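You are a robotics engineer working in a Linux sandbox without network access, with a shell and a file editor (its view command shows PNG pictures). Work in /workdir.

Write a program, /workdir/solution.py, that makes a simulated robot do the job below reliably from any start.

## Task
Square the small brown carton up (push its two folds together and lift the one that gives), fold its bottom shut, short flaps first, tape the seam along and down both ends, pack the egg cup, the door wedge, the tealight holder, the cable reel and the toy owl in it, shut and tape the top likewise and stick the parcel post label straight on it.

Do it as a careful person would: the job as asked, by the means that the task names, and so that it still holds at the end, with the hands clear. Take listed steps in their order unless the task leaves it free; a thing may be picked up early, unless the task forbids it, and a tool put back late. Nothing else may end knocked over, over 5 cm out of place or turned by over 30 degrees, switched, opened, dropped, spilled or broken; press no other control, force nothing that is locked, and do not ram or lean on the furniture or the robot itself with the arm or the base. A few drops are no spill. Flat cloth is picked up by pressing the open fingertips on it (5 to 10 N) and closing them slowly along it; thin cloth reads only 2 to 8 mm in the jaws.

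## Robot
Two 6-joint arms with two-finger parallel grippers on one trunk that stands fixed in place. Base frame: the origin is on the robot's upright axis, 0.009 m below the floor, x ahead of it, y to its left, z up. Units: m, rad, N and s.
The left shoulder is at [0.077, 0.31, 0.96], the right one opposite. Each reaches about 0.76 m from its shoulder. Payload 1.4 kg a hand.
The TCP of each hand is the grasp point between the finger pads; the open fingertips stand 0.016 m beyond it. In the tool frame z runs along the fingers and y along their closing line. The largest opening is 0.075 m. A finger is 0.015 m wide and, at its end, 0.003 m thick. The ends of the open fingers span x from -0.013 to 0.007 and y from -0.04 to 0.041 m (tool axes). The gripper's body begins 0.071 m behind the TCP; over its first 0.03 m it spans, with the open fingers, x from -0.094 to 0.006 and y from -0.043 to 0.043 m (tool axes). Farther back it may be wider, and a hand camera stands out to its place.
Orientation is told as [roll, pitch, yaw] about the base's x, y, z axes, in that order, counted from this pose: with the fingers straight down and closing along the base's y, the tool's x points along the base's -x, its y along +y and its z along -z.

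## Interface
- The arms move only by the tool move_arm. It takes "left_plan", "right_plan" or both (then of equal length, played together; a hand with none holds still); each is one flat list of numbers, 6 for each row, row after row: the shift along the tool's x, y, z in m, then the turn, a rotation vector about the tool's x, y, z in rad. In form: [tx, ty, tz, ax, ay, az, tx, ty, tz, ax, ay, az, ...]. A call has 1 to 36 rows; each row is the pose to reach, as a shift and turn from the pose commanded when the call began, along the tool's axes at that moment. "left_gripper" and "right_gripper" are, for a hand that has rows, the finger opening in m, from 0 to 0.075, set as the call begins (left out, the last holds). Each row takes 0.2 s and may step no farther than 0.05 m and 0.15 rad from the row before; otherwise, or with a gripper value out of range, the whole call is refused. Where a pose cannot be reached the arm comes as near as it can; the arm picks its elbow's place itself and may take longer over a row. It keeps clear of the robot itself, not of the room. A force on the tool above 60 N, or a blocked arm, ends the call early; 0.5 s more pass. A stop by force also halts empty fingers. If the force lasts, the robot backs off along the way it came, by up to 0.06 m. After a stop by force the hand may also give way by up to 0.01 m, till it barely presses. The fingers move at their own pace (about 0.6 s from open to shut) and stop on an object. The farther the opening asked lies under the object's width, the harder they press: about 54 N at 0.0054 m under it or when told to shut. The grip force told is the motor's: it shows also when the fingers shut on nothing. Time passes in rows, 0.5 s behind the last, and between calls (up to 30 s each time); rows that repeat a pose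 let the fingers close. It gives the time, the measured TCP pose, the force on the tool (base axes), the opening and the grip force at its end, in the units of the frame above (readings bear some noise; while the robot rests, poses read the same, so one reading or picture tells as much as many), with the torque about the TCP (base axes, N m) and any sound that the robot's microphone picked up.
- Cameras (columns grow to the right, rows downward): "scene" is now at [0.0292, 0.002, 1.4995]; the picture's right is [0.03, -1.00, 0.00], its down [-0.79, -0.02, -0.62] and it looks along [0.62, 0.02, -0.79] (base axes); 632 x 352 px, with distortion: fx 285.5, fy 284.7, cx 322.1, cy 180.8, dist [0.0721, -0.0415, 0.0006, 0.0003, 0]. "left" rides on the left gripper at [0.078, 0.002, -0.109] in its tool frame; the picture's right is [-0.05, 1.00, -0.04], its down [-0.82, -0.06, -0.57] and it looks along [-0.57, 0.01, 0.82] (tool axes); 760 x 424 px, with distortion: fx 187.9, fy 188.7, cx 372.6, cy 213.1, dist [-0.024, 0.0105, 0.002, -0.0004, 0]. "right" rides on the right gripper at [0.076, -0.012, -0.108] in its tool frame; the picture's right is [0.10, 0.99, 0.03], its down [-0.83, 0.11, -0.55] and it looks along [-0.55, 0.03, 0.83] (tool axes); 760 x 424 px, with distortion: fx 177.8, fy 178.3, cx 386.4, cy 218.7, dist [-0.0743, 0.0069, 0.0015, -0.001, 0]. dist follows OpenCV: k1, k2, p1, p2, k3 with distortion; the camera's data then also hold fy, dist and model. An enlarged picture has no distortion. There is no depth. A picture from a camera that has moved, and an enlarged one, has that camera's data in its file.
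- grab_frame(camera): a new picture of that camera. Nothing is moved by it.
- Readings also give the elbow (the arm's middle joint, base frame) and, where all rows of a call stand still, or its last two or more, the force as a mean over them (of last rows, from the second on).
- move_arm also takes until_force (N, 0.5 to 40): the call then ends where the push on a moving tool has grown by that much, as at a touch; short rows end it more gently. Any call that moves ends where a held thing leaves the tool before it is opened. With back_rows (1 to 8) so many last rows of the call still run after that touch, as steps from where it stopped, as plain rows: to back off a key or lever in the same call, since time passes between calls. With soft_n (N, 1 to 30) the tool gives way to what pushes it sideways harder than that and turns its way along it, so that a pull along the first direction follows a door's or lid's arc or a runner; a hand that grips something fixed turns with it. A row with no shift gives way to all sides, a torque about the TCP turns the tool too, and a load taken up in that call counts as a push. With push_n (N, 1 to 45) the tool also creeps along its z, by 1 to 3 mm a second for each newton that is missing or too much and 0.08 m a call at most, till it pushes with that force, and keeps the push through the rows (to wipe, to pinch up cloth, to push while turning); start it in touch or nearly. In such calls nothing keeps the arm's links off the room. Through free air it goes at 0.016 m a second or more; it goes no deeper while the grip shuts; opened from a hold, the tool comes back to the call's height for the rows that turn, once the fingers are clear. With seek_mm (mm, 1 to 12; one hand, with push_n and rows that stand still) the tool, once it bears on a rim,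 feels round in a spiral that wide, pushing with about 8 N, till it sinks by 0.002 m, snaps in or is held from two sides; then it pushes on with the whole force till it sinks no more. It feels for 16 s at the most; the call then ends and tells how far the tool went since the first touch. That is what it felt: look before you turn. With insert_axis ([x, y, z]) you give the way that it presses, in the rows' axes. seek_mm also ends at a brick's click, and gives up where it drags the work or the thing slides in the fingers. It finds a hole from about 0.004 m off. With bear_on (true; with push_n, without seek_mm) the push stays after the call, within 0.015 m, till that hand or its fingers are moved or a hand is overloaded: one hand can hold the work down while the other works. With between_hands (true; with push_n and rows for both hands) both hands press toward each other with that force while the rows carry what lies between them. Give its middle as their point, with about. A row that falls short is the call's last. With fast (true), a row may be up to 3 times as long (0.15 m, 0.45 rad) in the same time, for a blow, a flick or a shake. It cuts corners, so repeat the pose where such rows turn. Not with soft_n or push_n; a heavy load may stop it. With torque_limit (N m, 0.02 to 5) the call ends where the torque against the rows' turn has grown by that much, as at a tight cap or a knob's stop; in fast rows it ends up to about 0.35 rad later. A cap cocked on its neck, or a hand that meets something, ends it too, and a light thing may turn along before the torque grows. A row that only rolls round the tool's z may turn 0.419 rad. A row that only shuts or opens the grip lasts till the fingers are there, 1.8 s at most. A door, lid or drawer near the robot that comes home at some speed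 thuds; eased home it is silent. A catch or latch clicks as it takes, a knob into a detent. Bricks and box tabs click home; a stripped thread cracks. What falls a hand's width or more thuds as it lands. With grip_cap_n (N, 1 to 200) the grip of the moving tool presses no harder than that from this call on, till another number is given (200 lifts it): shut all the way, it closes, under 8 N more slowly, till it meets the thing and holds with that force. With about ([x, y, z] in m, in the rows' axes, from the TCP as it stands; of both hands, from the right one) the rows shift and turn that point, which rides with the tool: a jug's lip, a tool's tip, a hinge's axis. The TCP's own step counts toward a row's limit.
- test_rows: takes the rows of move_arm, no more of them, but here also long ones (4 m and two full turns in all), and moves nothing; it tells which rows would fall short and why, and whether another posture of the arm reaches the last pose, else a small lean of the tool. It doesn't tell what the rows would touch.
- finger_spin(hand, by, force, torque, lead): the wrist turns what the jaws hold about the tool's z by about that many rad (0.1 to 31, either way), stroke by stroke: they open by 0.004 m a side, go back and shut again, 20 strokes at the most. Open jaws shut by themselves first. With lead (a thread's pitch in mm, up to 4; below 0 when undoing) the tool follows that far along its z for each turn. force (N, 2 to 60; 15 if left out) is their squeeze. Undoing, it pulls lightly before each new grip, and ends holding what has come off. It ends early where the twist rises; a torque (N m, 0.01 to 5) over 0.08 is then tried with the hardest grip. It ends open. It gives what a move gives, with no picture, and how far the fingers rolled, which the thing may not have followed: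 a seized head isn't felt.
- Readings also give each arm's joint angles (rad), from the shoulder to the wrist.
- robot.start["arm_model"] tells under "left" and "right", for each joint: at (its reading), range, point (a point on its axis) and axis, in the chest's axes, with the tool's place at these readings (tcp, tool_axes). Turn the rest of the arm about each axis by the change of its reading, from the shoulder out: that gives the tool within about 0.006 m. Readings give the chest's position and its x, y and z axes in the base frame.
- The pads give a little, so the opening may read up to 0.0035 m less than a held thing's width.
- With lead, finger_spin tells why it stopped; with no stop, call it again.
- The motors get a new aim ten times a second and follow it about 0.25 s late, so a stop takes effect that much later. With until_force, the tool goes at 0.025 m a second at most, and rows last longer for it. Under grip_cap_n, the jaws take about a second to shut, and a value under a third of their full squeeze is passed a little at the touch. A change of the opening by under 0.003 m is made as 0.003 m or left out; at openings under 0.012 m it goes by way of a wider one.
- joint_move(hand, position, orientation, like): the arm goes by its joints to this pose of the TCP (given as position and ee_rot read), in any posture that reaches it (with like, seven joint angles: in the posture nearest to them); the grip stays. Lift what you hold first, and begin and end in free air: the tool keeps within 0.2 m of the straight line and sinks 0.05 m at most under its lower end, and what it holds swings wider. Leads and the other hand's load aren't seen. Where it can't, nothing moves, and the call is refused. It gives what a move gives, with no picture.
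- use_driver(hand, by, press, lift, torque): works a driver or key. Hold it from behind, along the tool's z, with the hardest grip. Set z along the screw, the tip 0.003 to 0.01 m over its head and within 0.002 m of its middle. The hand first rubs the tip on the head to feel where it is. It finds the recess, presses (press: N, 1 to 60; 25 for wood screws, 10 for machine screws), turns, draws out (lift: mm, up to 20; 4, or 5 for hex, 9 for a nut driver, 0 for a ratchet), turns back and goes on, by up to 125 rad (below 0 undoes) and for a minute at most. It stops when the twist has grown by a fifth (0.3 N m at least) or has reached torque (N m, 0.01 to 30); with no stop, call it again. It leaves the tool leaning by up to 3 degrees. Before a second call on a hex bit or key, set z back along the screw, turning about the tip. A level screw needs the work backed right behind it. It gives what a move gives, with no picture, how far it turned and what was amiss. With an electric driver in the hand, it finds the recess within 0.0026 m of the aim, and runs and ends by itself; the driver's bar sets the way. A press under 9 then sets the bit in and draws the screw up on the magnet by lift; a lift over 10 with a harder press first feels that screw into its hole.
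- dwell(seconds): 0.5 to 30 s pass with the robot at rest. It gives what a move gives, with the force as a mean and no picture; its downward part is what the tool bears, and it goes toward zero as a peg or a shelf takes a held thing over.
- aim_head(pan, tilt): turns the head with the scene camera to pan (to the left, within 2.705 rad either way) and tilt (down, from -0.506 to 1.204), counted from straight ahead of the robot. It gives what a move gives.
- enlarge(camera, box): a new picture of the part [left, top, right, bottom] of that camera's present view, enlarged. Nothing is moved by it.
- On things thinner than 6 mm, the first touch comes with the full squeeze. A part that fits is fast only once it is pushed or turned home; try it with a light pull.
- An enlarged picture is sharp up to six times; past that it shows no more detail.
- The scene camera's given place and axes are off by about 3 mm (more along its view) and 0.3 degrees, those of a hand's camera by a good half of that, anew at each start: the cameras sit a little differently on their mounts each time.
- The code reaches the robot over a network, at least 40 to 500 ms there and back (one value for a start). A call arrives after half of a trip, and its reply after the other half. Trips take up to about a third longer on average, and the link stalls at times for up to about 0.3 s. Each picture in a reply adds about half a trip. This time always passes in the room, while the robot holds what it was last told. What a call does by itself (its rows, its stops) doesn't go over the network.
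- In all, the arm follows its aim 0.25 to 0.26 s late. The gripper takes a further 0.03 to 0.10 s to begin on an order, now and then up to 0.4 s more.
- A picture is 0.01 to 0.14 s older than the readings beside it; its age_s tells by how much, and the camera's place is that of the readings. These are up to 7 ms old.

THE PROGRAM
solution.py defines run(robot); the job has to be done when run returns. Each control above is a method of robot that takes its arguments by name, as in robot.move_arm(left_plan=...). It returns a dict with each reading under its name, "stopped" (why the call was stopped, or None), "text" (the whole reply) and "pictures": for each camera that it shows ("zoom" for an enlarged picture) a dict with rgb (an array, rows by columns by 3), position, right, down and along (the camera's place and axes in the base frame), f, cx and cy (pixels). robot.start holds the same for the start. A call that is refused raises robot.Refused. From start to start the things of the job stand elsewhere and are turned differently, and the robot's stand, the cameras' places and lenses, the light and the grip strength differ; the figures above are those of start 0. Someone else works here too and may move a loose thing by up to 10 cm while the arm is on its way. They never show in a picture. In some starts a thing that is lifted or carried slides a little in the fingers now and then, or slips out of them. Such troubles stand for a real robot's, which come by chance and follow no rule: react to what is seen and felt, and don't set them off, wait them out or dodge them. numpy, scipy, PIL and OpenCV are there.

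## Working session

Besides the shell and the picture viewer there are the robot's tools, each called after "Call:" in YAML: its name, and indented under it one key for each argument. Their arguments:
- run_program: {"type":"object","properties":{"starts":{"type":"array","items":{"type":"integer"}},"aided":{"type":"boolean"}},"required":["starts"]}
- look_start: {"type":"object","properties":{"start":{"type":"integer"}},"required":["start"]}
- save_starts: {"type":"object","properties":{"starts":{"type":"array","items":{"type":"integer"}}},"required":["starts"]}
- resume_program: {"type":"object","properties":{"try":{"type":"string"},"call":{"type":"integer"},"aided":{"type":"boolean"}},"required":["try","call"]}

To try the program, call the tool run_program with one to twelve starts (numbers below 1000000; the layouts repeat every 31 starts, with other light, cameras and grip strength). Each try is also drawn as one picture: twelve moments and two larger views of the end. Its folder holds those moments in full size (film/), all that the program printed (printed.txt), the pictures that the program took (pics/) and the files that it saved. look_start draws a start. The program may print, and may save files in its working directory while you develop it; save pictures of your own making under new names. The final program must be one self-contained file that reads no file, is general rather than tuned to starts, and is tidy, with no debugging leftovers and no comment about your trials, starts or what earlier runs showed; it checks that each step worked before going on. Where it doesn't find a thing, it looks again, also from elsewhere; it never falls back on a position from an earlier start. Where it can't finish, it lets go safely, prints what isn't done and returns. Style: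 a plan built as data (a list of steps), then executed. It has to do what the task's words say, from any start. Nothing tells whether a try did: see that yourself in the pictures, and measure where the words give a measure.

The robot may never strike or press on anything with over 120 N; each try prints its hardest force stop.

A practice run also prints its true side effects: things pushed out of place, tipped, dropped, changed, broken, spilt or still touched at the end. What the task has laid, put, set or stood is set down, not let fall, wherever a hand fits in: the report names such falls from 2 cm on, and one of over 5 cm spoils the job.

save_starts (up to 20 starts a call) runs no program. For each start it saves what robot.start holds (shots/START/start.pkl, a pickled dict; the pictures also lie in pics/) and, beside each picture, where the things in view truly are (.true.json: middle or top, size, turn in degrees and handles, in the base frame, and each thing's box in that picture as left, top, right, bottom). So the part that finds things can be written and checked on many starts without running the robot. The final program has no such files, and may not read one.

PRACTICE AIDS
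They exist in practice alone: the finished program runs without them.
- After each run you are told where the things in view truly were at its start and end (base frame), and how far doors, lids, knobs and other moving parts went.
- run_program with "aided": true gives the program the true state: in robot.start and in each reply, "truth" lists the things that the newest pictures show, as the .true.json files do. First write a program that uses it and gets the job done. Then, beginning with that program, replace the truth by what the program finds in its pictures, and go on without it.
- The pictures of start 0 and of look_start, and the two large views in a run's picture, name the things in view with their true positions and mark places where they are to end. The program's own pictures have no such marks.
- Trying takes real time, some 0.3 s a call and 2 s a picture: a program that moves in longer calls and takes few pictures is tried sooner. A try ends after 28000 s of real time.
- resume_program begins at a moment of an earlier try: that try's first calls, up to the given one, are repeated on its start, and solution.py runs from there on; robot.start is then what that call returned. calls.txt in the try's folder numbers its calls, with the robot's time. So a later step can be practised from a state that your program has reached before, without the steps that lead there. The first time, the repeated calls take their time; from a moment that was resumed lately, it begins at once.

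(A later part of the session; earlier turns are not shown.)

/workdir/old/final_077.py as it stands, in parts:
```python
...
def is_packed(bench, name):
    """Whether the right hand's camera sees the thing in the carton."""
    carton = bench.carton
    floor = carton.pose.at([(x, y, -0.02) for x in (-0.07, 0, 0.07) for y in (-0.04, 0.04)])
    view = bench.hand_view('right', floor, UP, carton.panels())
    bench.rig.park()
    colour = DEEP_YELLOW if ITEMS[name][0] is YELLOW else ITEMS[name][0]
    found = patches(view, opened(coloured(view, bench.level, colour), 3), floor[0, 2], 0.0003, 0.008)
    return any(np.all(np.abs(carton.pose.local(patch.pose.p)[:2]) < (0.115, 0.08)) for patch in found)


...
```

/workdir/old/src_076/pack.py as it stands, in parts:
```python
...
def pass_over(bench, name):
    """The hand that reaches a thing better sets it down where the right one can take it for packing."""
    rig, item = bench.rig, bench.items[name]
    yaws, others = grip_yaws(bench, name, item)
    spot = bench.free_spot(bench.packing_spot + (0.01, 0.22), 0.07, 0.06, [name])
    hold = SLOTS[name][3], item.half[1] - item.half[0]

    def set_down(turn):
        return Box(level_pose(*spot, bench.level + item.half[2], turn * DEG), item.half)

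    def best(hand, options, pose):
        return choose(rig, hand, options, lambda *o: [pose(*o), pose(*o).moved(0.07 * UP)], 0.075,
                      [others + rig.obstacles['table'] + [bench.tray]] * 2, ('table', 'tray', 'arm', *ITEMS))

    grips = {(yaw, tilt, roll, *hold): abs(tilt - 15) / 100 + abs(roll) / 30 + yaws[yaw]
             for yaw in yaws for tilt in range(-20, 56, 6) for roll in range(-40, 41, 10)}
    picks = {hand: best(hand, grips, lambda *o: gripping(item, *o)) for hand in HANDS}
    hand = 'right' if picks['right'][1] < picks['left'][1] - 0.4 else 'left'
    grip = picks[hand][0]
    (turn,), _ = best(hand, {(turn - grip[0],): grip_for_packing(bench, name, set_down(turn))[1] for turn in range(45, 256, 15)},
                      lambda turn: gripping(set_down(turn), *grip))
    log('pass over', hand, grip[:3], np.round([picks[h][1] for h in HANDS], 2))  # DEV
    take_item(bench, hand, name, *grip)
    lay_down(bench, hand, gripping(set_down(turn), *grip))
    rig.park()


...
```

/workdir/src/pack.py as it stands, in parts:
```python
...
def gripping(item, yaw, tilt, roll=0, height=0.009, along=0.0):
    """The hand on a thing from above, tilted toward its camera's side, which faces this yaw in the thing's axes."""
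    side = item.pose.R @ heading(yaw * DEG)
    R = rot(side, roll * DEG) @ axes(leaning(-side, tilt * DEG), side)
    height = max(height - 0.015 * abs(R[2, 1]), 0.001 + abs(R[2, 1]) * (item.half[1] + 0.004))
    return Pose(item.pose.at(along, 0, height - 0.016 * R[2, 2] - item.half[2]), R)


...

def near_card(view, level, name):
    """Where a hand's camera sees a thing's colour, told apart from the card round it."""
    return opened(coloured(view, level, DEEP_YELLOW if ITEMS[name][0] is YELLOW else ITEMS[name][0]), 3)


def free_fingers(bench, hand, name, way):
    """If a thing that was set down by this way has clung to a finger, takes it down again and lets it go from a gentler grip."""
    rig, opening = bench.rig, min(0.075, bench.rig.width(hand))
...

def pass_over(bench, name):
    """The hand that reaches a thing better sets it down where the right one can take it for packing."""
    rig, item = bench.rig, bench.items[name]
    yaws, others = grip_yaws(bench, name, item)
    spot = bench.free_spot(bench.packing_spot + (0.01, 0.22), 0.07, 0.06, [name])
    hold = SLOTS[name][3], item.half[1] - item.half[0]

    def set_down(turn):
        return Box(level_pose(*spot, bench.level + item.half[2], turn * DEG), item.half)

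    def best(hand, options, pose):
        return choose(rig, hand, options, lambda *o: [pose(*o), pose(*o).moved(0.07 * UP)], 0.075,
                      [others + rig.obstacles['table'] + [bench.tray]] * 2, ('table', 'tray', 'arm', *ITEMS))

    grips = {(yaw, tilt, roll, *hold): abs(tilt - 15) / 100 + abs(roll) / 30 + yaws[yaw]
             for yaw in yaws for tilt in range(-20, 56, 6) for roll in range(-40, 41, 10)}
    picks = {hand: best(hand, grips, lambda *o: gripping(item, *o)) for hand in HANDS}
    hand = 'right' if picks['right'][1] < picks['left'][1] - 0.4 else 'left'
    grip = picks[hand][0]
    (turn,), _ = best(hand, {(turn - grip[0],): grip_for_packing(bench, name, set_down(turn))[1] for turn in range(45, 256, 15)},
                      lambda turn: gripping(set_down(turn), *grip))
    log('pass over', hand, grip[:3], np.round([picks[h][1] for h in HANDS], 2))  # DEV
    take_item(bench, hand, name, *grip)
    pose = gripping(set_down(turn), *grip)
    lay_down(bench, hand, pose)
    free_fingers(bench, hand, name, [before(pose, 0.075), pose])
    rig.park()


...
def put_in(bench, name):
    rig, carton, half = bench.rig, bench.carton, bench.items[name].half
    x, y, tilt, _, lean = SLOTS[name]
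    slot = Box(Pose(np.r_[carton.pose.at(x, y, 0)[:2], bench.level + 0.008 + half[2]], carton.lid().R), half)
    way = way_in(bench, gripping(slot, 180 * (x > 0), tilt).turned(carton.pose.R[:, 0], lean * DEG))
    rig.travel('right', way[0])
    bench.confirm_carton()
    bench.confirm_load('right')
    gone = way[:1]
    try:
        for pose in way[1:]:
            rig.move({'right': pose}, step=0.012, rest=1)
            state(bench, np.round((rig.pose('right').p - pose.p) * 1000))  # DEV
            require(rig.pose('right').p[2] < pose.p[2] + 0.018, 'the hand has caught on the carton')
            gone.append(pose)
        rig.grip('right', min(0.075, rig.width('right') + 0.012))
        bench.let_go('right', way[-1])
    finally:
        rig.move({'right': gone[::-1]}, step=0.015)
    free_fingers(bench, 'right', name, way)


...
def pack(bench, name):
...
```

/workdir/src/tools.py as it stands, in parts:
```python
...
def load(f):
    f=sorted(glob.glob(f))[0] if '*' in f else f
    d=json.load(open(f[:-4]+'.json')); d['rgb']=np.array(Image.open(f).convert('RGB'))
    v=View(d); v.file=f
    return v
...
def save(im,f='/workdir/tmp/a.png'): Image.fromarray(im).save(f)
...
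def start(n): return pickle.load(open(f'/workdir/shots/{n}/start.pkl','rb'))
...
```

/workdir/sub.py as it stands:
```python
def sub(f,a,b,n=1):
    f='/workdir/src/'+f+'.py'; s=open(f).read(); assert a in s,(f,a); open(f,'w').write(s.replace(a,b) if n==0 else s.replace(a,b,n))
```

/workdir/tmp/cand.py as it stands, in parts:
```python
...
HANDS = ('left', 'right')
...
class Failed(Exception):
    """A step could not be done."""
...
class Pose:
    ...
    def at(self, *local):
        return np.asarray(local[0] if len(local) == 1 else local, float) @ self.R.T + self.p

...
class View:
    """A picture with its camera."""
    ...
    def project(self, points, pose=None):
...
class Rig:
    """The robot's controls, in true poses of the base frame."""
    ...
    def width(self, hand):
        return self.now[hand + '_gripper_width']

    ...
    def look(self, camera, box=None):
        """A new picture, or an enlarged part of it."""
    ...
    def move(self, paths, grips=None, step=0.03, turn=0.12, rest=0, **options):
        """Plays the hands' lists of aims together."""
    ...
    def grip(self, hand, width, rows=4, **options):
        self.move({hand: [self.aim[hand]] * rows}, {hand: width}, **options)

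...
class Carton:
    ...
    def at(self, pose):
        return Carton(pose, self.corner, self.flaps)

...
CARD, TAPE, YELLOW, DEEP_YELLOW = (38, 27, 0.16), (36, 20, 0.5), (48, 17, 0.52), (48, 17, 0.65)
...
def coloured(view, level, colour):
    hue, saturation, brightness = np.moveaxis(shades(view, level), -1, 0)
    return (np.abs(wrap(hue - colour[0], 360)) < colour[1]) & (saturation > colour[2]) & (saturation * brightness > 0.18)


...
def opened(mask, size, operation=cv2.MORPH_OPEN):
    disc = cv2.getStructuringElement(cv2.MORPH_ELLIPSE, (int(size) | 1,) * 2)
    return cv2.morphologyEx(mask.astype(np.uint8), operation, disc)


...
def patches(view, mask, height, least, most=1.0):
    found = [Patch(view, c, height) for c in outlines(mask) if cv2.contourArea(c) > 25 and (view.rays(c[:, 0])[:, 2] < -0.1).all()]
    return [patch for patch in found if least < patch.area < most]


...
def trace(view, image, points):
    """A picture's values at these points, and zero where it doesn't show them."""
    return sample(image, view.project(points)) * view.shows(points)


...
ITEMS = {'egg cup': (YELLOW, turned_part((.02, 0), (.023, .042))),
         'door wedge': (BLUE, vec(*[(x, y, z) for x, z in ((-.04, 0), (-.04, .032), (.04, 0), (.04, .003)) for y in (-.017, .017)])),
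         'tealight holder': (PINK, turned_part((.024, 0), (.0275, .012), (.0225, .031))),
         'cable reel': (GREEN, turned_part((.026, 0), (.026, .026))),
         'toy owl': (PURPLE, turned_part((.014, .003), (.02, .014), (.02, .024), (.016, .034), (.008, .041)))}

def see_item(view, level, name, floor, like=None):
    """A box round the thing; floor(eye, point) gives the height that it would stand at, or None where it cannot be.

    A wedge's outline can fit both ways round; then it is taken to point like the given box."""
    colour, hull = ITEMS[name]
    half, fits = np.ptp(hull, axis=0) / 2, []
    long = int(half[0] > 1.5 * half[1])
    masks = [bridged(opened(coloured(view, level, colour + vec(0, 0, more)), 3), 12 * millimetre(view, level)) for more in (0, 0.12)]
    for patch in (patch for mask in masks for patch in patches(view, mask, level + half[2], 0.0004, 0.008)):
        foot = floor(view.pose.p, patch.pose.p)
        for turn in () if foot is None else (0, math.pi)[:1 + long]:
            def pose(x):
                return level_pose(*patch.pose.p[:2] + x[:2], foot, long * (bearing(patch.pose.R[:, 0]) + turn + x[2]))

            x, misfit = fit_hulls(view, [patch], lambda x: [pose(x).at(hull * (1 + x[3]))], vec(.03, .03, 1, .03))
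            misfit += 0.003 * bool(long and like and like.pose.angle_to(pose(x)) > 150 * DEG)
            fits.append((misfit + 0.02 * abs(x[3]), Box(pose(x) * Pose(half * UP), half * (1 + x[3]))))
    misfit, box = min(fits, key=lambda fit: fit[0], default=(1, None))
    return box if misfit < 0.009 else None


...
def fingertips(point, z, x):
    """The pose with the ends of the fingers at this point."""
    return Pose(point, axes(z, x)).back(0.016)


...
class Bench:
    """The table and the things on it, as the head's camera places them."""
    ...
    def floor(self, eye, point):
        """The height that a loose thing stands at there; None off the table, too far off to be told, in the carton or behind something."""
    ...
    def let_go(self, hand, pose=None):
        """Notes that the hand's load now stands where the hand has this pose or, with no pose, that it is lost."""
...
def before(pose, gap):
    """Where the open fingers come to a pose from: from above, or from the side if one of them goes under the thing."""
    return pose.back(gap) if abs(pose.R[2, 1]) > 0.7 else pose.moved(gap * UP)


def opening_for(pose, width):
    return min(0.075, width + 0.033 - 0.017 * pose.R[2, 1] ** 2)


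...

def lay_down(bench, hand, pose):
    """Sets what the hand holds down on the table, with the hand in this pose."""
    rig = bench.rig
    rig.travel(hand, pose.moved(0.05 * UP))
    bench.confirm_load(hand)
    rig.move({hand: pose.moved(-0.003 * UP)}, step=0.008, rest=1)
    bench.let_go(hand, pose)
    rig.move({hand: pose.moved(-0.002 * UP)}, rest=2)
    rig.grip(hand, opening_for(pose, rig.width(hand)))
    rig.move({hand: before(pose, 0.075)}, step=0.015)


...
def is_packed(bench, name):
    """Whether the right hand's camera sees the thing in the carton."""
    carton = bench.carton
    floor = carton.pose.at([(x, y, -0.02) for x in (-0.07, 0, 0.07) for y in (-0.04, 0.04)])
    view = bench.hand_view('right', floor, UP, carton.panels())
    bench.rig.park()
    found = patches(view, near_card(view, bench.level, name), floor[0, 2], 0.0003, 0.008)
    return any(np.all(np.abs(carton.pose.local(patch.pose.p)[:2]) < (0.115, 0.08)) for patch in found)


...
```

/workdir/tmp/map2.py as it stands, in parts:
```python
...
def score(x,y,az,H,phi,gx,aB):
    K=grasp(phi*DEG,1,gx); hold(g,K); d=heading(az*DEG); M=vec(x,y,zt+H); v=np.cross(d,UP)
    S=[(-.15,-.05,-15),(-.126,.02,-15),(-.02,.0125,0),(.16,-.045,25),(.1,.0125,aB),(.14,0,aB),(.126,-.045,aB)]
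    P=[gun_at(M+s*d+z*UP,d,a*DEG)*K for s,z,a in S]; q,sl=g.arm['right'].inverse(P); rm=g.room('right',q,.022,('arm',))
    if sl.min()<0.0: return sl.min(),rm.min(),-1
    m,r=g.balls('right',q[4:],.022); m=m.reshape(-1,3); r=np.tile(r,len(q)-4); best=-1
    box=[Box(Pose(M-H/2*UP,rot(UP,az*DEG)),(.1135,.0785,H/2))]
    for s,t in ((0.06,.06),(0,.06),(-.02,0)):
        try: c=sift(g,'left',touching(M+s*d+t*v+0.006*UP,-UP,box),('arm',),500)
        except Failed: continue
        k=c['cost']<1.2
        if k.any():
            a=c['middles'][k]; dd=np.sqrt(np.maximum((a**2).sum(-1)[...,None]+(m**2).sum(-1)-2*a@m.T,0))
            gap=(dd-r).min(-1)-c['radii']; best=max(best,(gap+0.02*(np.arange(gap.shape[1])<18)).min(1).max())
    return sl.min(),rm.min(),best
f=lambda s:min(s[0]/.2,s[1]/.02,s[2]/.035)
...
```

```bash
cd /workdir && cat > tmp/e.py <<'E'
from sub import sub
import re
s=open('src/pack.py').read()
a,b=s.index('def near_card'),s.index('def pass_over'); s=s[:a]+s[b:]; open('src/pack.py','w').write(s)
sub('pack', """    pose = gripping(set_down(turn), *grip)
    lay_down(bench, hand, pose)
    free_fingers(bench, hand, name, [before(pose, 0.075), pose])
""", """    lay_down(bench, hand, gripping(set_down(turn), *grip))
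""")
sub('pack', """        rig.grip('right', min(0.075, rig.width('right') + 0.012))
        bench.let_go('right', way[-1])
    finally:
        rig.move({'right': gone[::-1]}, step=0.015)
    free_fingers(bench, 'right', name, way)
""", """    except Failed:
        rig.move({'right': gone[::-1]}, step=0.015)
        raise
    bench.let_go('right', way[-1])
    release(bench, 'right', name, way, min(0.075, rig.width('right') + 0.012))
""")
sub('find', '''def see_item(view, level, name, floor, like=None):
''', '''def near_card(view, level, name):
    """Where a picture has a thing's colour, told apart from the card round it."""
    return opened(coloured(view, level, DEEP_YELLOW if ITEMS[name][0] is YELLOW else ITEMS[name][0]), 3)


def see_item(view, level, name, floor, like=None):
''')
sub('carry', '''def lay_down(bench, hand, pose):
    """Sets what the hand holds down on the table, with the hand in this pose."""
    rig = bench.rig
''', '''def comes_along(bench, hand, name, way):
    """Draws the open hand off by this way, and tells whether its camera sees a small thing stay at the fingertips."""
    def at_fingertips():
        view = bench.rig.look(hand)
        (u, v), (rows, columns) = view.project(bench.rig.pose(hand).p), np.ogrid[:view.h, :view.w]
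        return np.logical_and(near_card(view, bench.level, name), np.hypot(columns - u, rows - v) < 0.35 * view.K[0, 0])

    below = name in ITEMS and at_fingertips()
    bench.rig.move({hand: way}, step=0.015)
    above = name in ITEMS and at_fingertips()
    log('clings?', name, np.sum(below & above), np.sum(below | above))  # DEV
    return np.sum(below & above) > 0.65 * np.sum(below | above) + 100


def release(bench, hand, name, way, opening):
    """Lets go of a thing and goes back the way it came; if it clings to a finger, sets it down again from a gentler grip."""
    rig = bench.rig
    rig.grip(hand, opening)
    for _ in range(3):
        if not comes_along(bench, hand, name, way[::-1]):
            return
        rig.move({hand: way}, step=0.012, rest=1)
        rig.grip(hand, 0, 7, grip_cap_n=5)
        rig.grip(hand, opening, grip_cap_n=14)
    raise Failed('the %s clings to a finger' % name)


def lay_down(bench, hand, pose):
    """Sets what the hand holds down on the table, with the hand in this pose."""
    rig, name = bench.rig, bench.load[hand]
''')
sub('carry', """    rig.grip(hand, opening_for(pose, rig.width(hand)))
    rig.move({hand: before(pose, 0.075)}, step=0.015)
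""", """    release(bench, hand, name, [before(pose, 0.075), rig.aim[hand]], opening_for(pose, rig.width(hand)))
""")
E
PYTHONPATH=. python3 tmp/e.py; ./mk final; cp solution.py tmp/cand.py; python3 tmp/unused.py | grep -v "unused local"
cat >> solution.py <<'E'


def run(robot):
    robot.start['pictures'] = {h: robot.grab_frame(camera=h)['pictures'][h] for h in HANDS}
    bench = Bench(Rig(robot)); rig = bench.rig; bench.level = 0.734
    real = comes_along
    def spy(*a):
        r = real(*a); print('comes along', r, [(t['centre'], t['tilt']) for t in rig.now.get('truth', []) if t['name'] == 'egg cup']); return r
    globals()['comes_along'] = spy
    pose = rig.pose('left')
    release(bench, 'left', 'egg cup', [before(pose, 0.075), rig.aim['left']], opening_for(pose, rig.width('left')))
    robot.aim_head(pan=2.6, tilt=-.5)
E
```

```text
unused top ['run']
stored attrs never read set()
longest [147, 148, 148, 149, 149, 151, 151, 151, 152, 153, 155, 157] 27
```

Call:
resume_program:
  try: "077_start1125"
  call: 355
  aided: true

```text
start 1125: the program ran to its end; ended at 1209 s after 7 calls; force stops 0; side effects: order egg cup is still touched; picture: runs/080_start1125/film.png
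truly, at the start (base frame, m): small brown carton middle [0.377, -0.269, 0.735], turned -77.0 degrees; egg cup middle [0.506, 0.015, 0.759], turned 179.0 degrees; small brown carton inside top [0.333, -0.279, 0.812], turned -77.0 degrees; door wedge middle [0.578, -0.016, 0.754], turned 75.0 degrees; tealight holder middle [0.408, -0.077, 0.753], turned -83.0 degrees; cable reel middle [0.503, -0.077, 0.75], turned -20.0 degrees; toy owl middle [0.398, -0.005, 0.756], turned 76.0 degrees; parcel post label middle [0.628, -0.236, 0.809], turned -86.0 degrees; small brown carton left wall middle [0.369, -0.235, 0.742], turned to 2.0 degrees (shut 90.0, open 0.0); small brown carton left bottom flap middle [0.286, -0.254, 0.742], turned to 0.0 degrees (shut 90.0, open 0.0); small brown carton front bottom flap middle [0.29, -0.289, 0.735], turned to 0.0 degrees (shut 90.0, open 0.0); small brown carton back wall middle [0.41, -0.416, 0.744], turned to 178.0 degrees (shut 90.0, open 0.0); small brown carton back bottom flap middle [0.323, -0.435, 0.744], turned to 0.0 degrees (shut 90.0, open 0.0); small brown carton left top flap middle [0.452, -0.217, 0.742], turned to 0.0 degrees (shut 90.0, open 0.0); small brown carton front top flap middle [0.464, -0.25, 0.735], turned to 0.0 degrees (shut 90.0, open 0.0); small brown carton back top flap middle [0.496, -0.396, 0.744], turned to 0.0 degrees (shut 90.0, open 0.0)
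truly, at the end (base frame, m): small brown carton middle [0.308, -0.391, 0.786], turned 89.0 degrees; egg cup middle [0.367, -0.184, 0.809], turned 179.0 degrees; door wedge middle [0.578, -0.016, 0.754], turned 75.0 degrees; tealight holder middle [0.408, -0.077, 0.753], turned -83.0 degrees; cable reel middle [0.502, -0.047, 0.75], turned -22.0 degrees; parcel post label middle [0.628, -0.236, 0.809], turned -86.0 degrees; small brown carton right wall middle [0.386, -0.281, 0.786], turned to 90.2 degrees (shut 90.0, open 0.0); small brown carton right top flap middle [0.386, -0.281, 0.871], turned to 0.0 degrees (shut 90.0, open 0.0); order tray middle [0.491, -0.025, 0.741], turned 88.0 degrees; small brown carton front top flap middle [0.309, -0.391, 0.875], turned to 1.2 degrees (shut 90.0, open 0.0); small brown carton back wall middle [0.461, -0.394, 0.786], turned to 89.8 degrees (shut 90.0, open 0.0); small brown carton back top flap middle [0.462, -0.394, 0.875], turned to -0.8 degrees (shut 90.0, open 0.0); label feeder middle [0.654, -0.235, 0.771], turned -86.0 degrees; small brown carton left top flap middle [0.383, -0.504, 0.871], turned to -0.0 degrees (shut 90.0, open 0.0); small brown carton left wall middle [0.383, -0.504, 0.786], turned to 90.2 degrees (shut 90.0, open 0.0); blue tape gun middle [0.318, -0.773, 0.762], turned -130.0 degrees
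truly, parts that move: small brown carton left wall turns from 90 (shut) to 0 (open) degrees: 2 at the start, 2 to 90.2 on the way, 90.2 at the end; small brown carton left bottom flap turns from 90 (shut) to 0 (open) degrees: 0 at the start, 0 to 90 on the way, 90 at the end; small brown carton front bottom flap turns from 90 (shut) to 0 (open) degrees: 0 at the start, 0 to 90.3 on the way, 90.3 at the end; small brown carton back wall turns from 90 (shut) to 0 (open) degrees: 178 at the start, 89.8 to 178 on the way, 89.8 at the end; small brown carton back bottom flap turns from 90 (shut) to 0 (open) degrees: 0 at the start, 0 to 90.3 on the way, 90.3 at the end; small brown carton left top flap turns from 90 (shut) to 0 (open) degrees: 0 at the start, 0 to 0 on the way, -0 at the end; small brown carton front top flap turns from 90 (shut) to 0 (open) degrees: 0 at the start, 0 to 1.2 on the way, 1.2 at the end; small brown carton back top flap turns from 90 (shut) to 0 (open) degrees: 0 at the start, -0.8 to 0 on the way, -0.8 at the end
comes along False [([0.367, -0.184, 0.809], 7)]
```

```bash
cd /workdir && cp solution.py tmp/cling_test.py; cp old/final_077.py solution.py
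cat > tmp/t2.py <<'E'
import sys,json,runpy,glob,numpy as np
from PIL import Image
g=runpy.run_path('/workdir/tmp/cand.py'); globals().update(g)
def view(f):
    d=json.load(open(f[:-4]+'.json')); d['rgb']=np.array(Image.open(f).convert('RGB')); v=View(d); v.arms=(np.array([[0,0,5.]]),np.array([.01])); return v
vs=[view(f) for f in sorted(glob.glob('/workdir/runs/080_start1125/pics/*_left.png'))[-2:]]
ms=[near_card(v,0.734,'egg cup')[145:285,310:450] for v in vs]
print(ms[0].dtype,[m.sum() for m in ms],(ms[0]&ms[1]).sum(),(ms[0]|ms[1]).sum())
Image.fromarray(np.hstack([v.rgb[145:285,310:450] for v in vs]+[np.dstack([ms[0]>0,ms[1]>0,ms[1]>0]).astype(np.uint8)*255])).resize((840,280)).save('/workdir/tmp/a.png')
E
python3 tmp/t2.py
```

```text
uint8 [np.uint64(2990), np.uint64(2117)] 1622 3485
```

View /workdir/tmp/a.png

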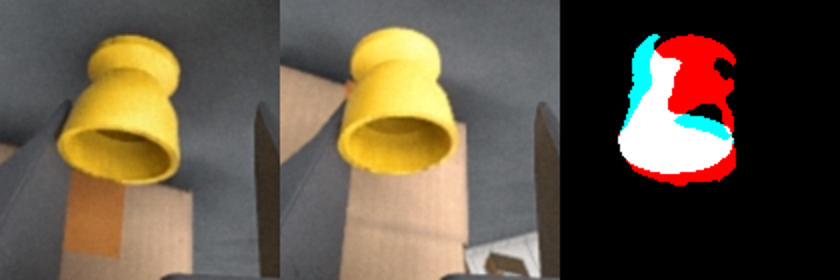

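```bash
cd /workdir && cp old/src_076/find.py src/find.py && cat > tmp/e.py <<'E'
from sub import sub
sub('pack', """    found = patches(view, near_card(view, bench.level, name), floor[0, 2], 0.0003, 0.008)
""", """    colour = DEEP_YELLOW if ITEMS[name][0] is YELLOW else ITEMS[name][0]
    found = patches(view, opened(coloured(view, bench.level, colour), 3), floor[0, 2], 0.0003, 0.008)
""")
s=open('src/carry.py').read()
a,b=s.index('    def at_fingertips'),s.index('def release')
s=s[:a]+'''    rig, grid = bench.rig, [(x, y, 0) for x in np.linspace(-0.05, 0.05, 21) for y in np.linspace(-0.04, 0.04, 17)]

    def at_fingertips():
        view = rig.look(hand)
        return trace(view, coloured(view, bench.level, ITEMS[name][0]).astype(np.float32), rig.pose(hand).at(grid)) > 0.5

    below = name in ITEMS and at_fingertips()
    rig.move({hand: way}, step=0.015)
    above = name in ITEMS and at_fingertips()
    log('clings?', name, np.mean(below & above), np.mean(below | above))  # DEV
    return 0.55 * np.mean(below | above) + 0.03 < np.mean(below & above) < 0.7


'''+s[b:]
open('src/carry.py','w').write(s)
E
PYTHONPATH=. python3 tmp/e.py; ./mk final; cp solution.py tmp/cand.py; python3 tmp/unused.py | grep -v "unused local"; tail -12 tmp/cling_test.py >> solution.py; sed -i 's/^    return 0.55 \* np.mean(below/    print(np.mean(below \& above), np.mean(below | above))\n&/' solution.py
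```

```text
unused top ['run']
stored attrs never read set()
longest [147, 148, 148, 149, 149, 151, 151, 151, 152, 153, 155, 157] 27
```

Call:
resume_program:
  try: "077_start1125"
  call: 355
  aided: true

```text
start 1125: the program ran to its end; ended at 1209 s after 7 calls; force stops 0; side effects: order egg cup is still touched; picture: runs/081_start1125/film.png
truly, at the start (base frame, m): small brown carton middle [0.377, -0.269, 0.735], turned -77.0 degrees; egg cup middle [0.506, 0.015, 0.759], turned 179.0 degrees; small brown carton inside top [0.333, -0.279, 0.812], turned -77.0 degrees; door wedge middle [0.578, -0.016, 0.754], turned 75.0 degrees; tealight holder middle [0.408, -0.077, 0.753], turned -83.0 degrees; cable reel middle [0.503, -0.077, 0.75], turned -20.0 degrees; toy owl middle [0.398, -0.005, 0.756], turned 76.0 degrees; parcel post label middle [0.628, -0.236, 0.809], turned -86.0 degrees; small brown carton left wall middle [0.369, -0.235, 0.742], turned to 2.0 degrees (shut 90.0, open 0.0); small brown carton left bottom flap middle [0.286, -0.254, 0.742], turned to 0.0 degrees (shut 90.0, open 0.0); small brown carton front bottom flap middle [0.29, -0.289, 0.735], turned to 0.0 degrees (shut 90.0, open 0.0); small brown carton back wall middle [0.41, -0.416, 0.744], turned to 178.0 degrees (shut 90.0, open 0.0); small brown carton back bottom flap middle [0.323, -0.435, 0.744], turned to 0.0 degrees (shut 90.0, open 0.0); small brown carton left top flap middle [0.452, -0.217, 0.742], turned to 0.0 degrees (shut 90.0, open 0.0); small brown carton front top flap middle [0.464, -0.25, 0.735], turned to 0.0 degrees (shut 90.0, open 0.0); small brown carton back top flap middle [0.496, -0.396, 0.744], turned to 0.0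 degrees (shut 90.0, open 0.0)
truly, at the end (base frame, m): small brown carton middle [0.308, -0.391, 0.786], turned 89.0 degrees; egg cup middle [0.366, -0.184, 0.809], turned 179.0 degrees; door wedge middle [0.578, -0.016, 0.754], turned 75.0 degrees; tealight holder middle [0.408, -0.077, 0.753], turned -83.0 degrees; cable reel middle [0.502, -0.047, 0.75], turned -22.0 degrees; parcel post label middle [0.628, -0.236, 0.809], turned -86.0 degrees; small brown carton right wall middle [0.386, -0.281, 0.786], turned to 90.2 degrees (shut 90.0, open 0.0); small brown carton right top flap middle [0.386, -0.281, 0.871], turned to 0.0 degrees (shut 90.0, open 0.0); order tray middle [0.491, -0.025, 0.741], turned 88.0 degrees; small brown carton front top flap middle [0.309, -0.391, 0.875], turned to 1.2 degrees (shut 90.0, open 0.0); small brown carton back wall middle [0.461, -0.394, 0.786], turned to 89.8 degrees (shut 90.0, open 0.0); small brown carton back top flap middle [0.462, -0.394, 0.875], turned to -0.8 degrees (shut 90.0, open 0.0); label feeder middle [0.654, -0.235, 0.771], turned -86.0 degrees; small brown carton left top flap middle [0.383, -0.504, 0.871], turned to -0.0 degrees (shut 90.0, open 0.0); small brown carton left wall middle [0.383, -0.504, 0.786], turned to 90.2 degrees (shut 90.0, open 0.0); blue tape gun middle [0.318, -0.773, 0.762], turned -130.0 degrees
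truly, parts that move: small brown carton left wall turns from 90 (shut) to 0 (open) degrees: 2 at the start, 2 to 90.2 on the way, 90.2 at the end; small brown carton left bottom flap turns from 90 (shut) to 0 (open) degrees: 0 at the start, 0 to 90 on the way, 90 at the end; small brown carton front bottom flap turns from 90 (shut) to 0 (open) degrees: 0 at the start, 0 to 90.3 on the way, 90.3 at the end; small brown carton back wall turns from 90 (shut) to 0 (open) degrees: 178 at the start, 89.8 to 178 on the way, 89.8 at the end; small brown carton back bottom flap turns from 90 (shut) to 0 (open) degrees: 0 at the start, 0 to 90.3 on the way, 90.3 at the end; small brown carton left top flap turns from 90 (shut) to 0 (open) degrees: 0 at the start, 0 to 0 on the way, -0 at the end; small brown carton front top flap turns from 90 (shut) to 0 (open) degrees: 0 at the start, 0 to 1.2 on the way, 1.2 at the end; small brown carton back top flap turns from 90 (shut) to 0 (open) degrees: 0 at the start, -0.8 to 0 on the way, -0.8 at the end
0.18487394957983194 0.2857142857142857
comes along False [([0.366, -0.184, 0.809], 7)]
```

```bash
cd /workdir && sed -i 's/return 0.55 \* np.mean(below | above) + 0.03/return 0.45 * np.mean(below | above) + 0.02/' src/carry.py solution.py && grep -c "0.45 \* np.mean(below" src/carry.py solution.py
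```

```text
src/carry.py:1
solution.py:1
```

Call:
resume_program:
  try: "077_start1125"
  call: 355
  aided: true

```text
start 1125: the program ran to its end; ended at 1221 s after 13 calls; force stops 0; side effects: none; picture: runs/082_start1125/film.png
truly, at the start (base frame, m): small brown carton middle [0.377, -0.269, 0.735], turned -77.0 degrees; egg cup middle [0.506, 0.015, 0.759], turned 179.0 degrees; small brown carton inside top [0.333, -0.279, 0.812], turned -77.0 degrees; door wedge middle [0.578, -0.016, 0.754], turned 75.0 degrees; tealight holder middle [0.408, -0.077, 0.753], turned -83.0 degrees; cable reel middle [0.503, -0.077, 0.75], turned -20.0 degrees; toy owl middle [0.398, -0.005, 0.756], turned 76.0 degrees; parcel post label middle [0.628, -0.236, 0.809], turned -86.0 degrees; small brown carton left wall middle [0.369, -0.235, 0.742], turned to 2.0 degrees (shut 90.0, open 0.0); small brown carton left bottom flap middle [0.286, -0.254, 0.742], turned to 0.0 degrees (shut 90.0, open 0.0); small brown carton front bottom flap middle [0.29, -0.289, 0.735], turned to 0.0 degrees (shut 90.0, open 0.0); small brown carton back wall middle [0.41, -0.416, 0.744], turned to 178.0 degrees (shut 90.0, open 0.0); small brown carton back bottom flap middle [0.323, -0.435, 0.744], turned to 0.0 degrees (shut 90.0, open 0.0); small brown carton left top flap middle [0.452, -0.217, 0.742], turned to 0.0 degrees (shut 90.0, open 0.0); small brown carton front top flap middle [0.464, -0.25, 0.735], turned to 0.0 degrees (shut 90.0, open 0.0); small brown carton back top flap middle [0.496, -0.396, 0.744], turned to 0.0 degrees (shut 90.0, open 0.0)
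truly, at the end (base frame, m): small brown carton middle [0.308, -0.391, 0.786], turned 89.0 degrees; egg cup middle [0.368, -0.183, 0.755], turned 176.0 degrees; door wedge middle [0.578, -0.016, 0.754], turned 75.0 degrees; tealight holder middle [0.408, -0.077, 0.753], turned -83.0 degrees; cable reel middle [0.502, -0.047, 0.75], turned -22.0 degrees; parcel post label middle [0.628, -0.236, 0.809], turned -86.0 degrees; small brown carton right wall middle [0.386, -0.281, 0.786], turned to 90.2 degrees (shut 90.0, open 0.0); small brown carton right top flap middle [0.386, -0.281, 0.871], turned to 0.0 degrees (shut 90.0, open 0.0); order tray middle [0.491, -0.025, 0.741], turned 88.0 degrees; small brown carton front top flap middle [0.309, -0.391, 0.875], turned to 1.2 degrees (shut 90.0, open 0.0); small brown carton back wall middle [0.461, -0.394, 0.786], turned to 89.8 degrees (shut 90.0, open 0.0); small brown carton back top flap middle [0.462, -0.394, 0.875], turned to -0.8 degrees (shut 90.0, open 0.0); label feeder middle [0.654, -0.235, 0.771], turned -86.0 degrees; small brown carton left top flap middle [0.383, -0.504, 0.871], turned to -0.0 degrees (shut 90.0, open 0.0); small brown carton left wall middle [0.383, -0.504, 0.786], turned to 90.2 degrees (shut 90.0, open 0.0); blue tape gun middle [0.318, -0.773, 0.762], turned -130.0 degrees
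truly, parts that move: small brown carton left wall turns from 90 (shut) to 0 (open) degrees: 2 at the start, 2 to 90.2 on the way, 90.2 at the end; small brown carton left bottom flap turns from 90 (shut) to 0 (open) degrees: 0 at the start, 0 to 90 on the way, 90 at the end; small brown carton front bottom flap turns from 90 (shut) to 0 (open) degrees: 0 at the start, 0 to 90.3 on the way, 90.3 at the end; small brown carton back wall turns from 90 (shut) to 0 (open) degrees: 178 at the start, 89.8 to 178 on the way, 89.8 at the end; small brown carton back bottom flap turns from 90 (shut) to 0 (open) degrees: 0 at the start, 0 to 90.3 on the way, 90.3 at the end; small brown carton left top flap turns from 90 (shut) to 0 (open) degrees: 0 at the start, 0 to 0 on the way, -0 at the end; small brown carton front top flap turns from 90 (shut) to 0 (open) degrees: 0 at the start, 0 to 1.2 on the way, 1.2 at the end; small brown carton back top flap turns from 90 (shut) to 0 (open) degrees: 0 at the start, -0.8 to 0 on the way, -0.8 at the end
0.19047619047619047 0.2857142857142857
comes along True [([0.366, -0.184, 0.808], 7)]
0.0392156862745098 0.2969187675070028
comes along False [([0.368, -0.183, 0.755], 0)]
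```

```bash
cd /workdir && ./mk FAILS=18 && CL=3 LIM=14 timeout 400 ./dry 1 9 14 22; grep -c "XXXXX" tmp/fake{1,9,14,22}/log.txt; tail -qn2 tmp/dry{1,9}.txt; ./mk final && python3 tmp/unused.py | grep -v "unused local"; cp solution.py old/final_083.py; grep -c " log(\|DEV\|truth" solution.py; tail -12 solution.py
```

```text
1
9
14
22
tmp/fake1/log.txt:0
tmp/fake9/log.txt:0
tmp/fake14/log.txt:0
tmp/fake22/log.txt:0
The parcel is packed, taped and labelled.
1 sim 2141 s, cpu 52 s
The parcel is packed, taped and labelled.
9 sim 2156 s, cpu 64 s
unused top ['run']
stored attrs never read set()
longest [147, 148, 148, 149, 149, 151, 151, 151, 152, 153, 155, 157] 27
0
            print('%s: %s' % (name, trouble))
    return False


def run(robot):
    bench = Bench(Rig(robot))
    for k, step in enumerate(PLAN):
        if not carry_out(bench, *step):
            carry_out(bench, 'let go', get_clear)
            print('Not done: %s.' % '; '.join(name for name, *_ in PLAN[k:]))
            return
    print('The parcel is packed, taped and labelled.')
```

Call:
run_program:
  starts: [1148,1151,1152,1153,1156,1157,1158,1161,1169,1171,1172,1173]
  aided: false

```text
start 1148: the program ran to its end; ended at 2626 s after 818 calls; force stops 0; side effects: none; picture: runs/083_start1148/film.png
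truly, at the start (base frame, m): small brown carton middle [0.458, -0.255, 0.74], turned -80.0 degrees; egg cup middle [0.513, 0.153, 0.764], turned 84.0 degrees; small brown carton inside top [0.414, -0.263, 0.817], turned -80.0 degrees; door wedge middle [0.48, -0.01, 0.759], turned -159.0 degrees; tealight holder middle [0.507, 0.082, 0.758], turned -23.0 degrees; cable reel middle [0.441, 0.051, 0.755], turned 36.0 degrees; toy owl middle [0.43, 0.13, 0.763], turned 103.0 degrees; parcel post label middle [0.761, -0.164, 0.813], turned -97.0 degrees; small brown carton left bottom flap middle [0.368, -0.235, 0.746], turned to 0.0 degrees (shut 90.0, open 0.0); small brown carton front bottom flap middle [0.37, -0.27, 0.74], turned to 0.0 degrees (shut 90.0, open 0.0); small brown carton left wall middle [0.452, -0.221, 0.746], turned to 2.0 degrees (shut 90.0, open 0.0); small brown carton left top flap middle [0.536, -0.206, 0.746], turned to 0.0 degrees (shut 90.0, open 0.0); small brown carton back bottom flap middle [0.396, -0.418, 0.749], turned to 0.0 degrees (shut 90.0, open 0.0); small brown carton front top flap middle [0.545, -0.24, 0.74], turned to 0.0 degrees (shut 90.0, open 0.0); small brown carton back wall middle [0.484, -0.403, 0.749], turned to 178.0 degrees (shut 90.0, open 0.0); small brown carton back top flap middle [0.571, -0.388, 0.749], turned to 0.0 degrees (shut 90.0, open 0.0)
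truly, at the end (base frame, m): small brown carton middle [0.523, -0.217, 0.791], turned -90.0 degrees; small brown carton inside top [0.447, -0.217, 0.746], turned -90.0 degrees; toy owl middle [0.418, -0.261, 0.766], turned -63.0 degrees; parcel post label middle [0.417, -0.216, 0.844], turned 0.0 degrees; small brown carton right top flap middle [0.445, -0.293, 0.837], turned to 90.0 degrees (shut 90.0, open 0.0)
truly, parts that move: small brown carton left bottom flap turns from 90 (shut) to 0 (open) degrees: 0 at the start, -1 to 147.2 on the way, 89.7 at the end; small brown carton front bottom flap turns from 90 (shut) to 0 (open) degrees: 0 at the start, -1.2 to 90.4 on the way, 90 at the end; small brown carton left wall turns from 90 (shut) to 0 (open) degrees: 2 at the start, 2 to 135 on the way, 88.4 at the end; small brown carton left top flap turns from 90 (shut) to 0 (open) degrees: 0 at the start, -0.9 to 147.1 on the way, 90 at the end; small brown carton back bottom flap turns from 90 (shut) to 0 (open) degrees: 0 at the start, -17.8 to 90.4 on the way, 90 at the end; small brown carton front top flap turns from 90 (shut) to 0 (open) degrees: 0 at the start, -0.6 to 90.3 on the way, 90 at the end; small brown carton back wall turns from 90 (shut) to 0 (open) degrees: 178 at the start, 45 to 178 on the way, 91.6 at the end; small brown carton back top flap turns from 90 (shut) to 0 (open) degrees: 0 at the start, -23.4 to 90.4 on the way, 90.3 at the end
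pack the toy owl: the toy owl has been moved
The parcel is packed, taped and labelled.

start 1151: the program ran to its end; ended at 2604 s after 835 calls; force stops 0; side effects: none; picture: runs/083_start1151/film.png
truly, at the start (base frame, m): small brown carton middle [0.389, -0.209, 0.744], turned -91.0 degrees; egg cup middle [0.499, 0.111, 0.767], turned -57.0 degrees; small brown carton inside top [0.344, -0.208, 0.82], turned -91.0 degrees; door wedge middle [0.559, 0.078, 0.761], turned -157.0 degrees; tealight holder middle [0.44, 0.174, 0.761], turned 1.0 degrees; cable reel middle [0.552, 0.162, 0.759], turned -85.0 degrees; toy owl middle [0.5, 0.25, 0.765], turned -31.0 degrees; parcel post label middle [0.698, -0.034, 0.817], turned -88.0 degrees; small brown carton left bottom flap middle [0.305, -0.172, 0.75], turned to 0.0 degrees (shut 90.0, open 0.0); small brown carton front bottom flap middle [0.3, -0.207, 0.744], turned to 0.0 degrees (shut 90.0, open 0.0); small brown carton left wall middle [0.39, -0.174, 0.75], turned to 2.0 degrees (shut 90.0, open 0.0); small brown carton left top flap middle [0.475, -0.175, 0.75], turned to 0.0 degrees (shut 90.0, open 0.0); small brown carton front top flap middle [0.478, -0.21, 0.744], turned to 0.0 degrees (shut 90.0, open 0.0); small brown carton back bottom flap middle [0.297, -0.357, 0.753], turned to 0.0 degrees (shut 90.0, open 0.0); small brown carton back wall middle [0.386, -0.358, 0.753], turned to 178.0 degrees (shut 90.0, open 0.0); small brown carton back top flap middle [0.475, -0.36, 0.753], turned to 0.0 degrees (shut 90.0, open 0.0)
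truly, at the end (base frame, m): small brown carton middle [0.478, -0.195, 0.794], turned -89.0 degrees; parcel post label middle [0.372, -0.203, 0.848], turned -178.0 degrees; small brown carton right wall middle [0.403, -0.307, 0.794], turned to 90.9 degrees (shut 90.0, open 0.0); small brown carton right top flap middle [0.403, -0.269, 0.841], turned to 90.0 degrees (shut 90.0, open 0.0); small brown carton back wall middle [0.324, -0.195, 0.794], turned to 89.1 degrees (shut 90.0, open 0.0); small brown carton back top flap middle [0.362, -0.194, 0.845], turned to 90.3 degrees (shut 90.0, open 0.0)
truly, parts that move: small brown carton left bottom flap turns from 90 (shut) to 0 (open) degrees: 0 at the start, -0.3 to 157.4 on the way, 89.7 at the end; small brown carton front bottom flap turns from 90 (shut) to 0 (open) degrees: 0 at the start, -1.3 to 90.4 on the way, 90 at the end; small brown carton left wall turns from 90 (shut) to 0 (open) degrees: 2 at the start, 2 to 135 on the way, 90.9 at the end; small brown carton left top flap turns from 90 (shut) to 0 (open) degrees: 0 at the start, -1.6 to 137.7 on the way, 90 at the end; small brown carton front top flap turns from 90 (shut) to 0 (open) degrees: 0 at the start, -0.9 to 90.3 on the way, 90 at the end; small brown carton back bottom flap turns from 90 (shut) to 0 (open) degrees: 0 at the start, -13.6 to 90.5 on the way, 90 at the end; small brown carton back wall turns from 90 (shut) to 0 (open) degrees: 178 at the start, 45 to 178 on the way, 89.1 at the end; small brown carton back top flap turns from 90 (shut) to 0 (open) degrees: 0 at the start, -18 to 90.4 on the way, 90.3 at the end
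pack the cable reel: the cable reel is not in the hand
The parcel is packed, taped and labelled.

start 1152: the program ran to its end; ended at 2645 s after 883 calls; force stops 0; side effects: none; picture: runs/083_start1152/film.png
truly, at the start (base frame, m): small brown carton middle [0.487, -0.073, 0.747], turned -75.0 degrees; egg cup middle [0.559, 0.182, 0.769], turned -156.0 degrees; small brown carton inside top [0.444, -0.084, 0.824], turned -75.0 degrees; door wedge middle [0.62, 0.311, 0.766], turned 145.0 degrees; tealight holder middle [0.576, 0.246, 0.764], turned 179.0 degrees; cable reel middle [0.67, 0.229, 0.762], turned 19.0 degrees; toy owl middle [0.653, 0.153, 0.769], turned -177.0 degrees; parcel post label middle [0.736, 0.014, 0.821], turned -95.0 degrees; small brown carton left bottom flap middle [0.396, -0.061, 0.754], turned to 0.0 degrees (shut 90.0, open 0.0); small brown carton front bottom flap middle [0.401, -0.096, 0.747], turned to 0.0 degrees (shut 90.0, open 0.0); small brown carton left wall middle [0.478, -0.039, 0.754], turned to 2.0 degrees (shut 90.0, open 0.0); small brown carton back bottom flap middle [0.441, -0.241, 0.756], turned to 0.0 degrees (shut 90.0, open 0.0); small brown carton back wall middle [0.527, -0.217, 0.756], turned to 178.0 degrees (shut 90.0, open 0.0); small brown carton left top flap middle [0.559, -0.016, 0.754], turned to 0.0 degrees (shut 90.0, open 0.0); small brown carton front top flap middle [0.573, -0.049, 0.747], turned to 0.0 degrees (shut 90.0, open 0.0); small brown carton back top flap middle [0.612, -0.194, 0.756], turned to 0.0 degrees (shut 90.0, open 0.0)
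truly, at the end (base frame, m): small brown carton middle [0.535, -0.193, 0.798], turned -91.0 degrees; small brown carton inside top [0.458, -0.193, 0.753], turned -91.0 degrees; parcel post label middle [0.426, -0.201, 0.85], turned -179.0 degrees
truly, parts that move: small brown carton left bottom flap turns from 90 (shut) to 0 (open) degrees: 0 at the start, -0.1 to 150.6 on the way, 89.7 at the end; small brown carton front bottom flap turns from 90 (shut) to 0 (open) degrees: 0 at the start, -2.8 to 90.4 on the way, 90 at the end; small brown carton left wall turns from 90 (shut) to 0 (open) degrees: 2 at the start, 2 to 135 on the way, 90.3 at the end; small brown carton back bottom flap turns from 90 (shut) to 0 (open) degrees: 0 at the start, -16.4 to 90.4 on the way, 90 at the end; small brown carton back wall turns from 90 (shut) to 0 (open) degrees: 178 at the start, 45 to 178 on the way, 89.7 at the end; small brown carton left top flap turns from 90 (shut) to 0 (open) degrees: 0 at the start, -2.9 to 137.5 on the way, 90 at the end; small brown carton front top flap turns from 90 (shut) to 0 (open) degrees: 0 at the start, -1.3 to 90.4 on the way, 90.2 at the end; small brown carton back top flap turns from 90 (shut) to 0 (open) degrees: 0 at the start, -17.4 to 90.4 on the way, 90.3 at the end
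tape the bottom seam from one end: the tape gun has slid in the hand
pack the tealight holder: the tealight holder is not in the hand
The parcel is packed, taped and labelled.

start 1153: the program ran to its end; ended at 2774 s after 840 calls; force stops 0; side effects: none; picture: runs/083_start1153/film.png
truly, at the start (base frame, m): small brown carton middle [0.425, -0.142, 0.747], turned -108.0 degrees; egg cup middle [0.553, 0.073, 0.771], turned -117.0 degrees; small brown carton inside top [0.382, -0.128, 0.823], turned -108.0 degrees; door wedge middle [0.495, 0.215, 0.765], turned -164.0 degrees; tealight holder middle [0.479, 0.135, 0.765], turned 154.0 degrees; cable reel middle [0.552, 0.139, 0.762], turned 97.0 degrees; toy owl middle [0.485, 0.058, 0.77], turned -80.0 degrees; parcel post label middle [0.663, -0.077, 0.82], turned -96.0 degrees; small brown carton back bottom flap middle [0.295, -0.258, 0.756], turned to 0.0 degrees (shut 90.0, open 0.0); small brown carton front bottom flap middle [0.34, -0.115, 0.747], turned to 0.0 degrees (shut 90.0, open 0.0); small brown carton back wall middle [0.379, -0.285, 0.756], turned to 178.0 degrees (shut 90.0, open 0.0); small brown carton left bottom flap middle [0.354, -0.083, 0.753], turned to 0.0 degrees (shut 90.0, open 0.0); small brown carton left wall middle [0.435, -0.108, 0.753], turned to 2.0 degrees (shut 90.0, open 0.0); small brown carton right bottom flap middle [0.288, -0.292, 0.749], turned to -0.0 degrees (shut 90.0, open 0.0); small brown carton back top flap middle [0.464, -0.311, 0.756], turned to 0.0 degrees (shut 90.0, open 0.0); small brown carton front top flap middle [0.509, -0.168, 0.747], turned to 0.0 degrees (shut 90.0, open 0.0)
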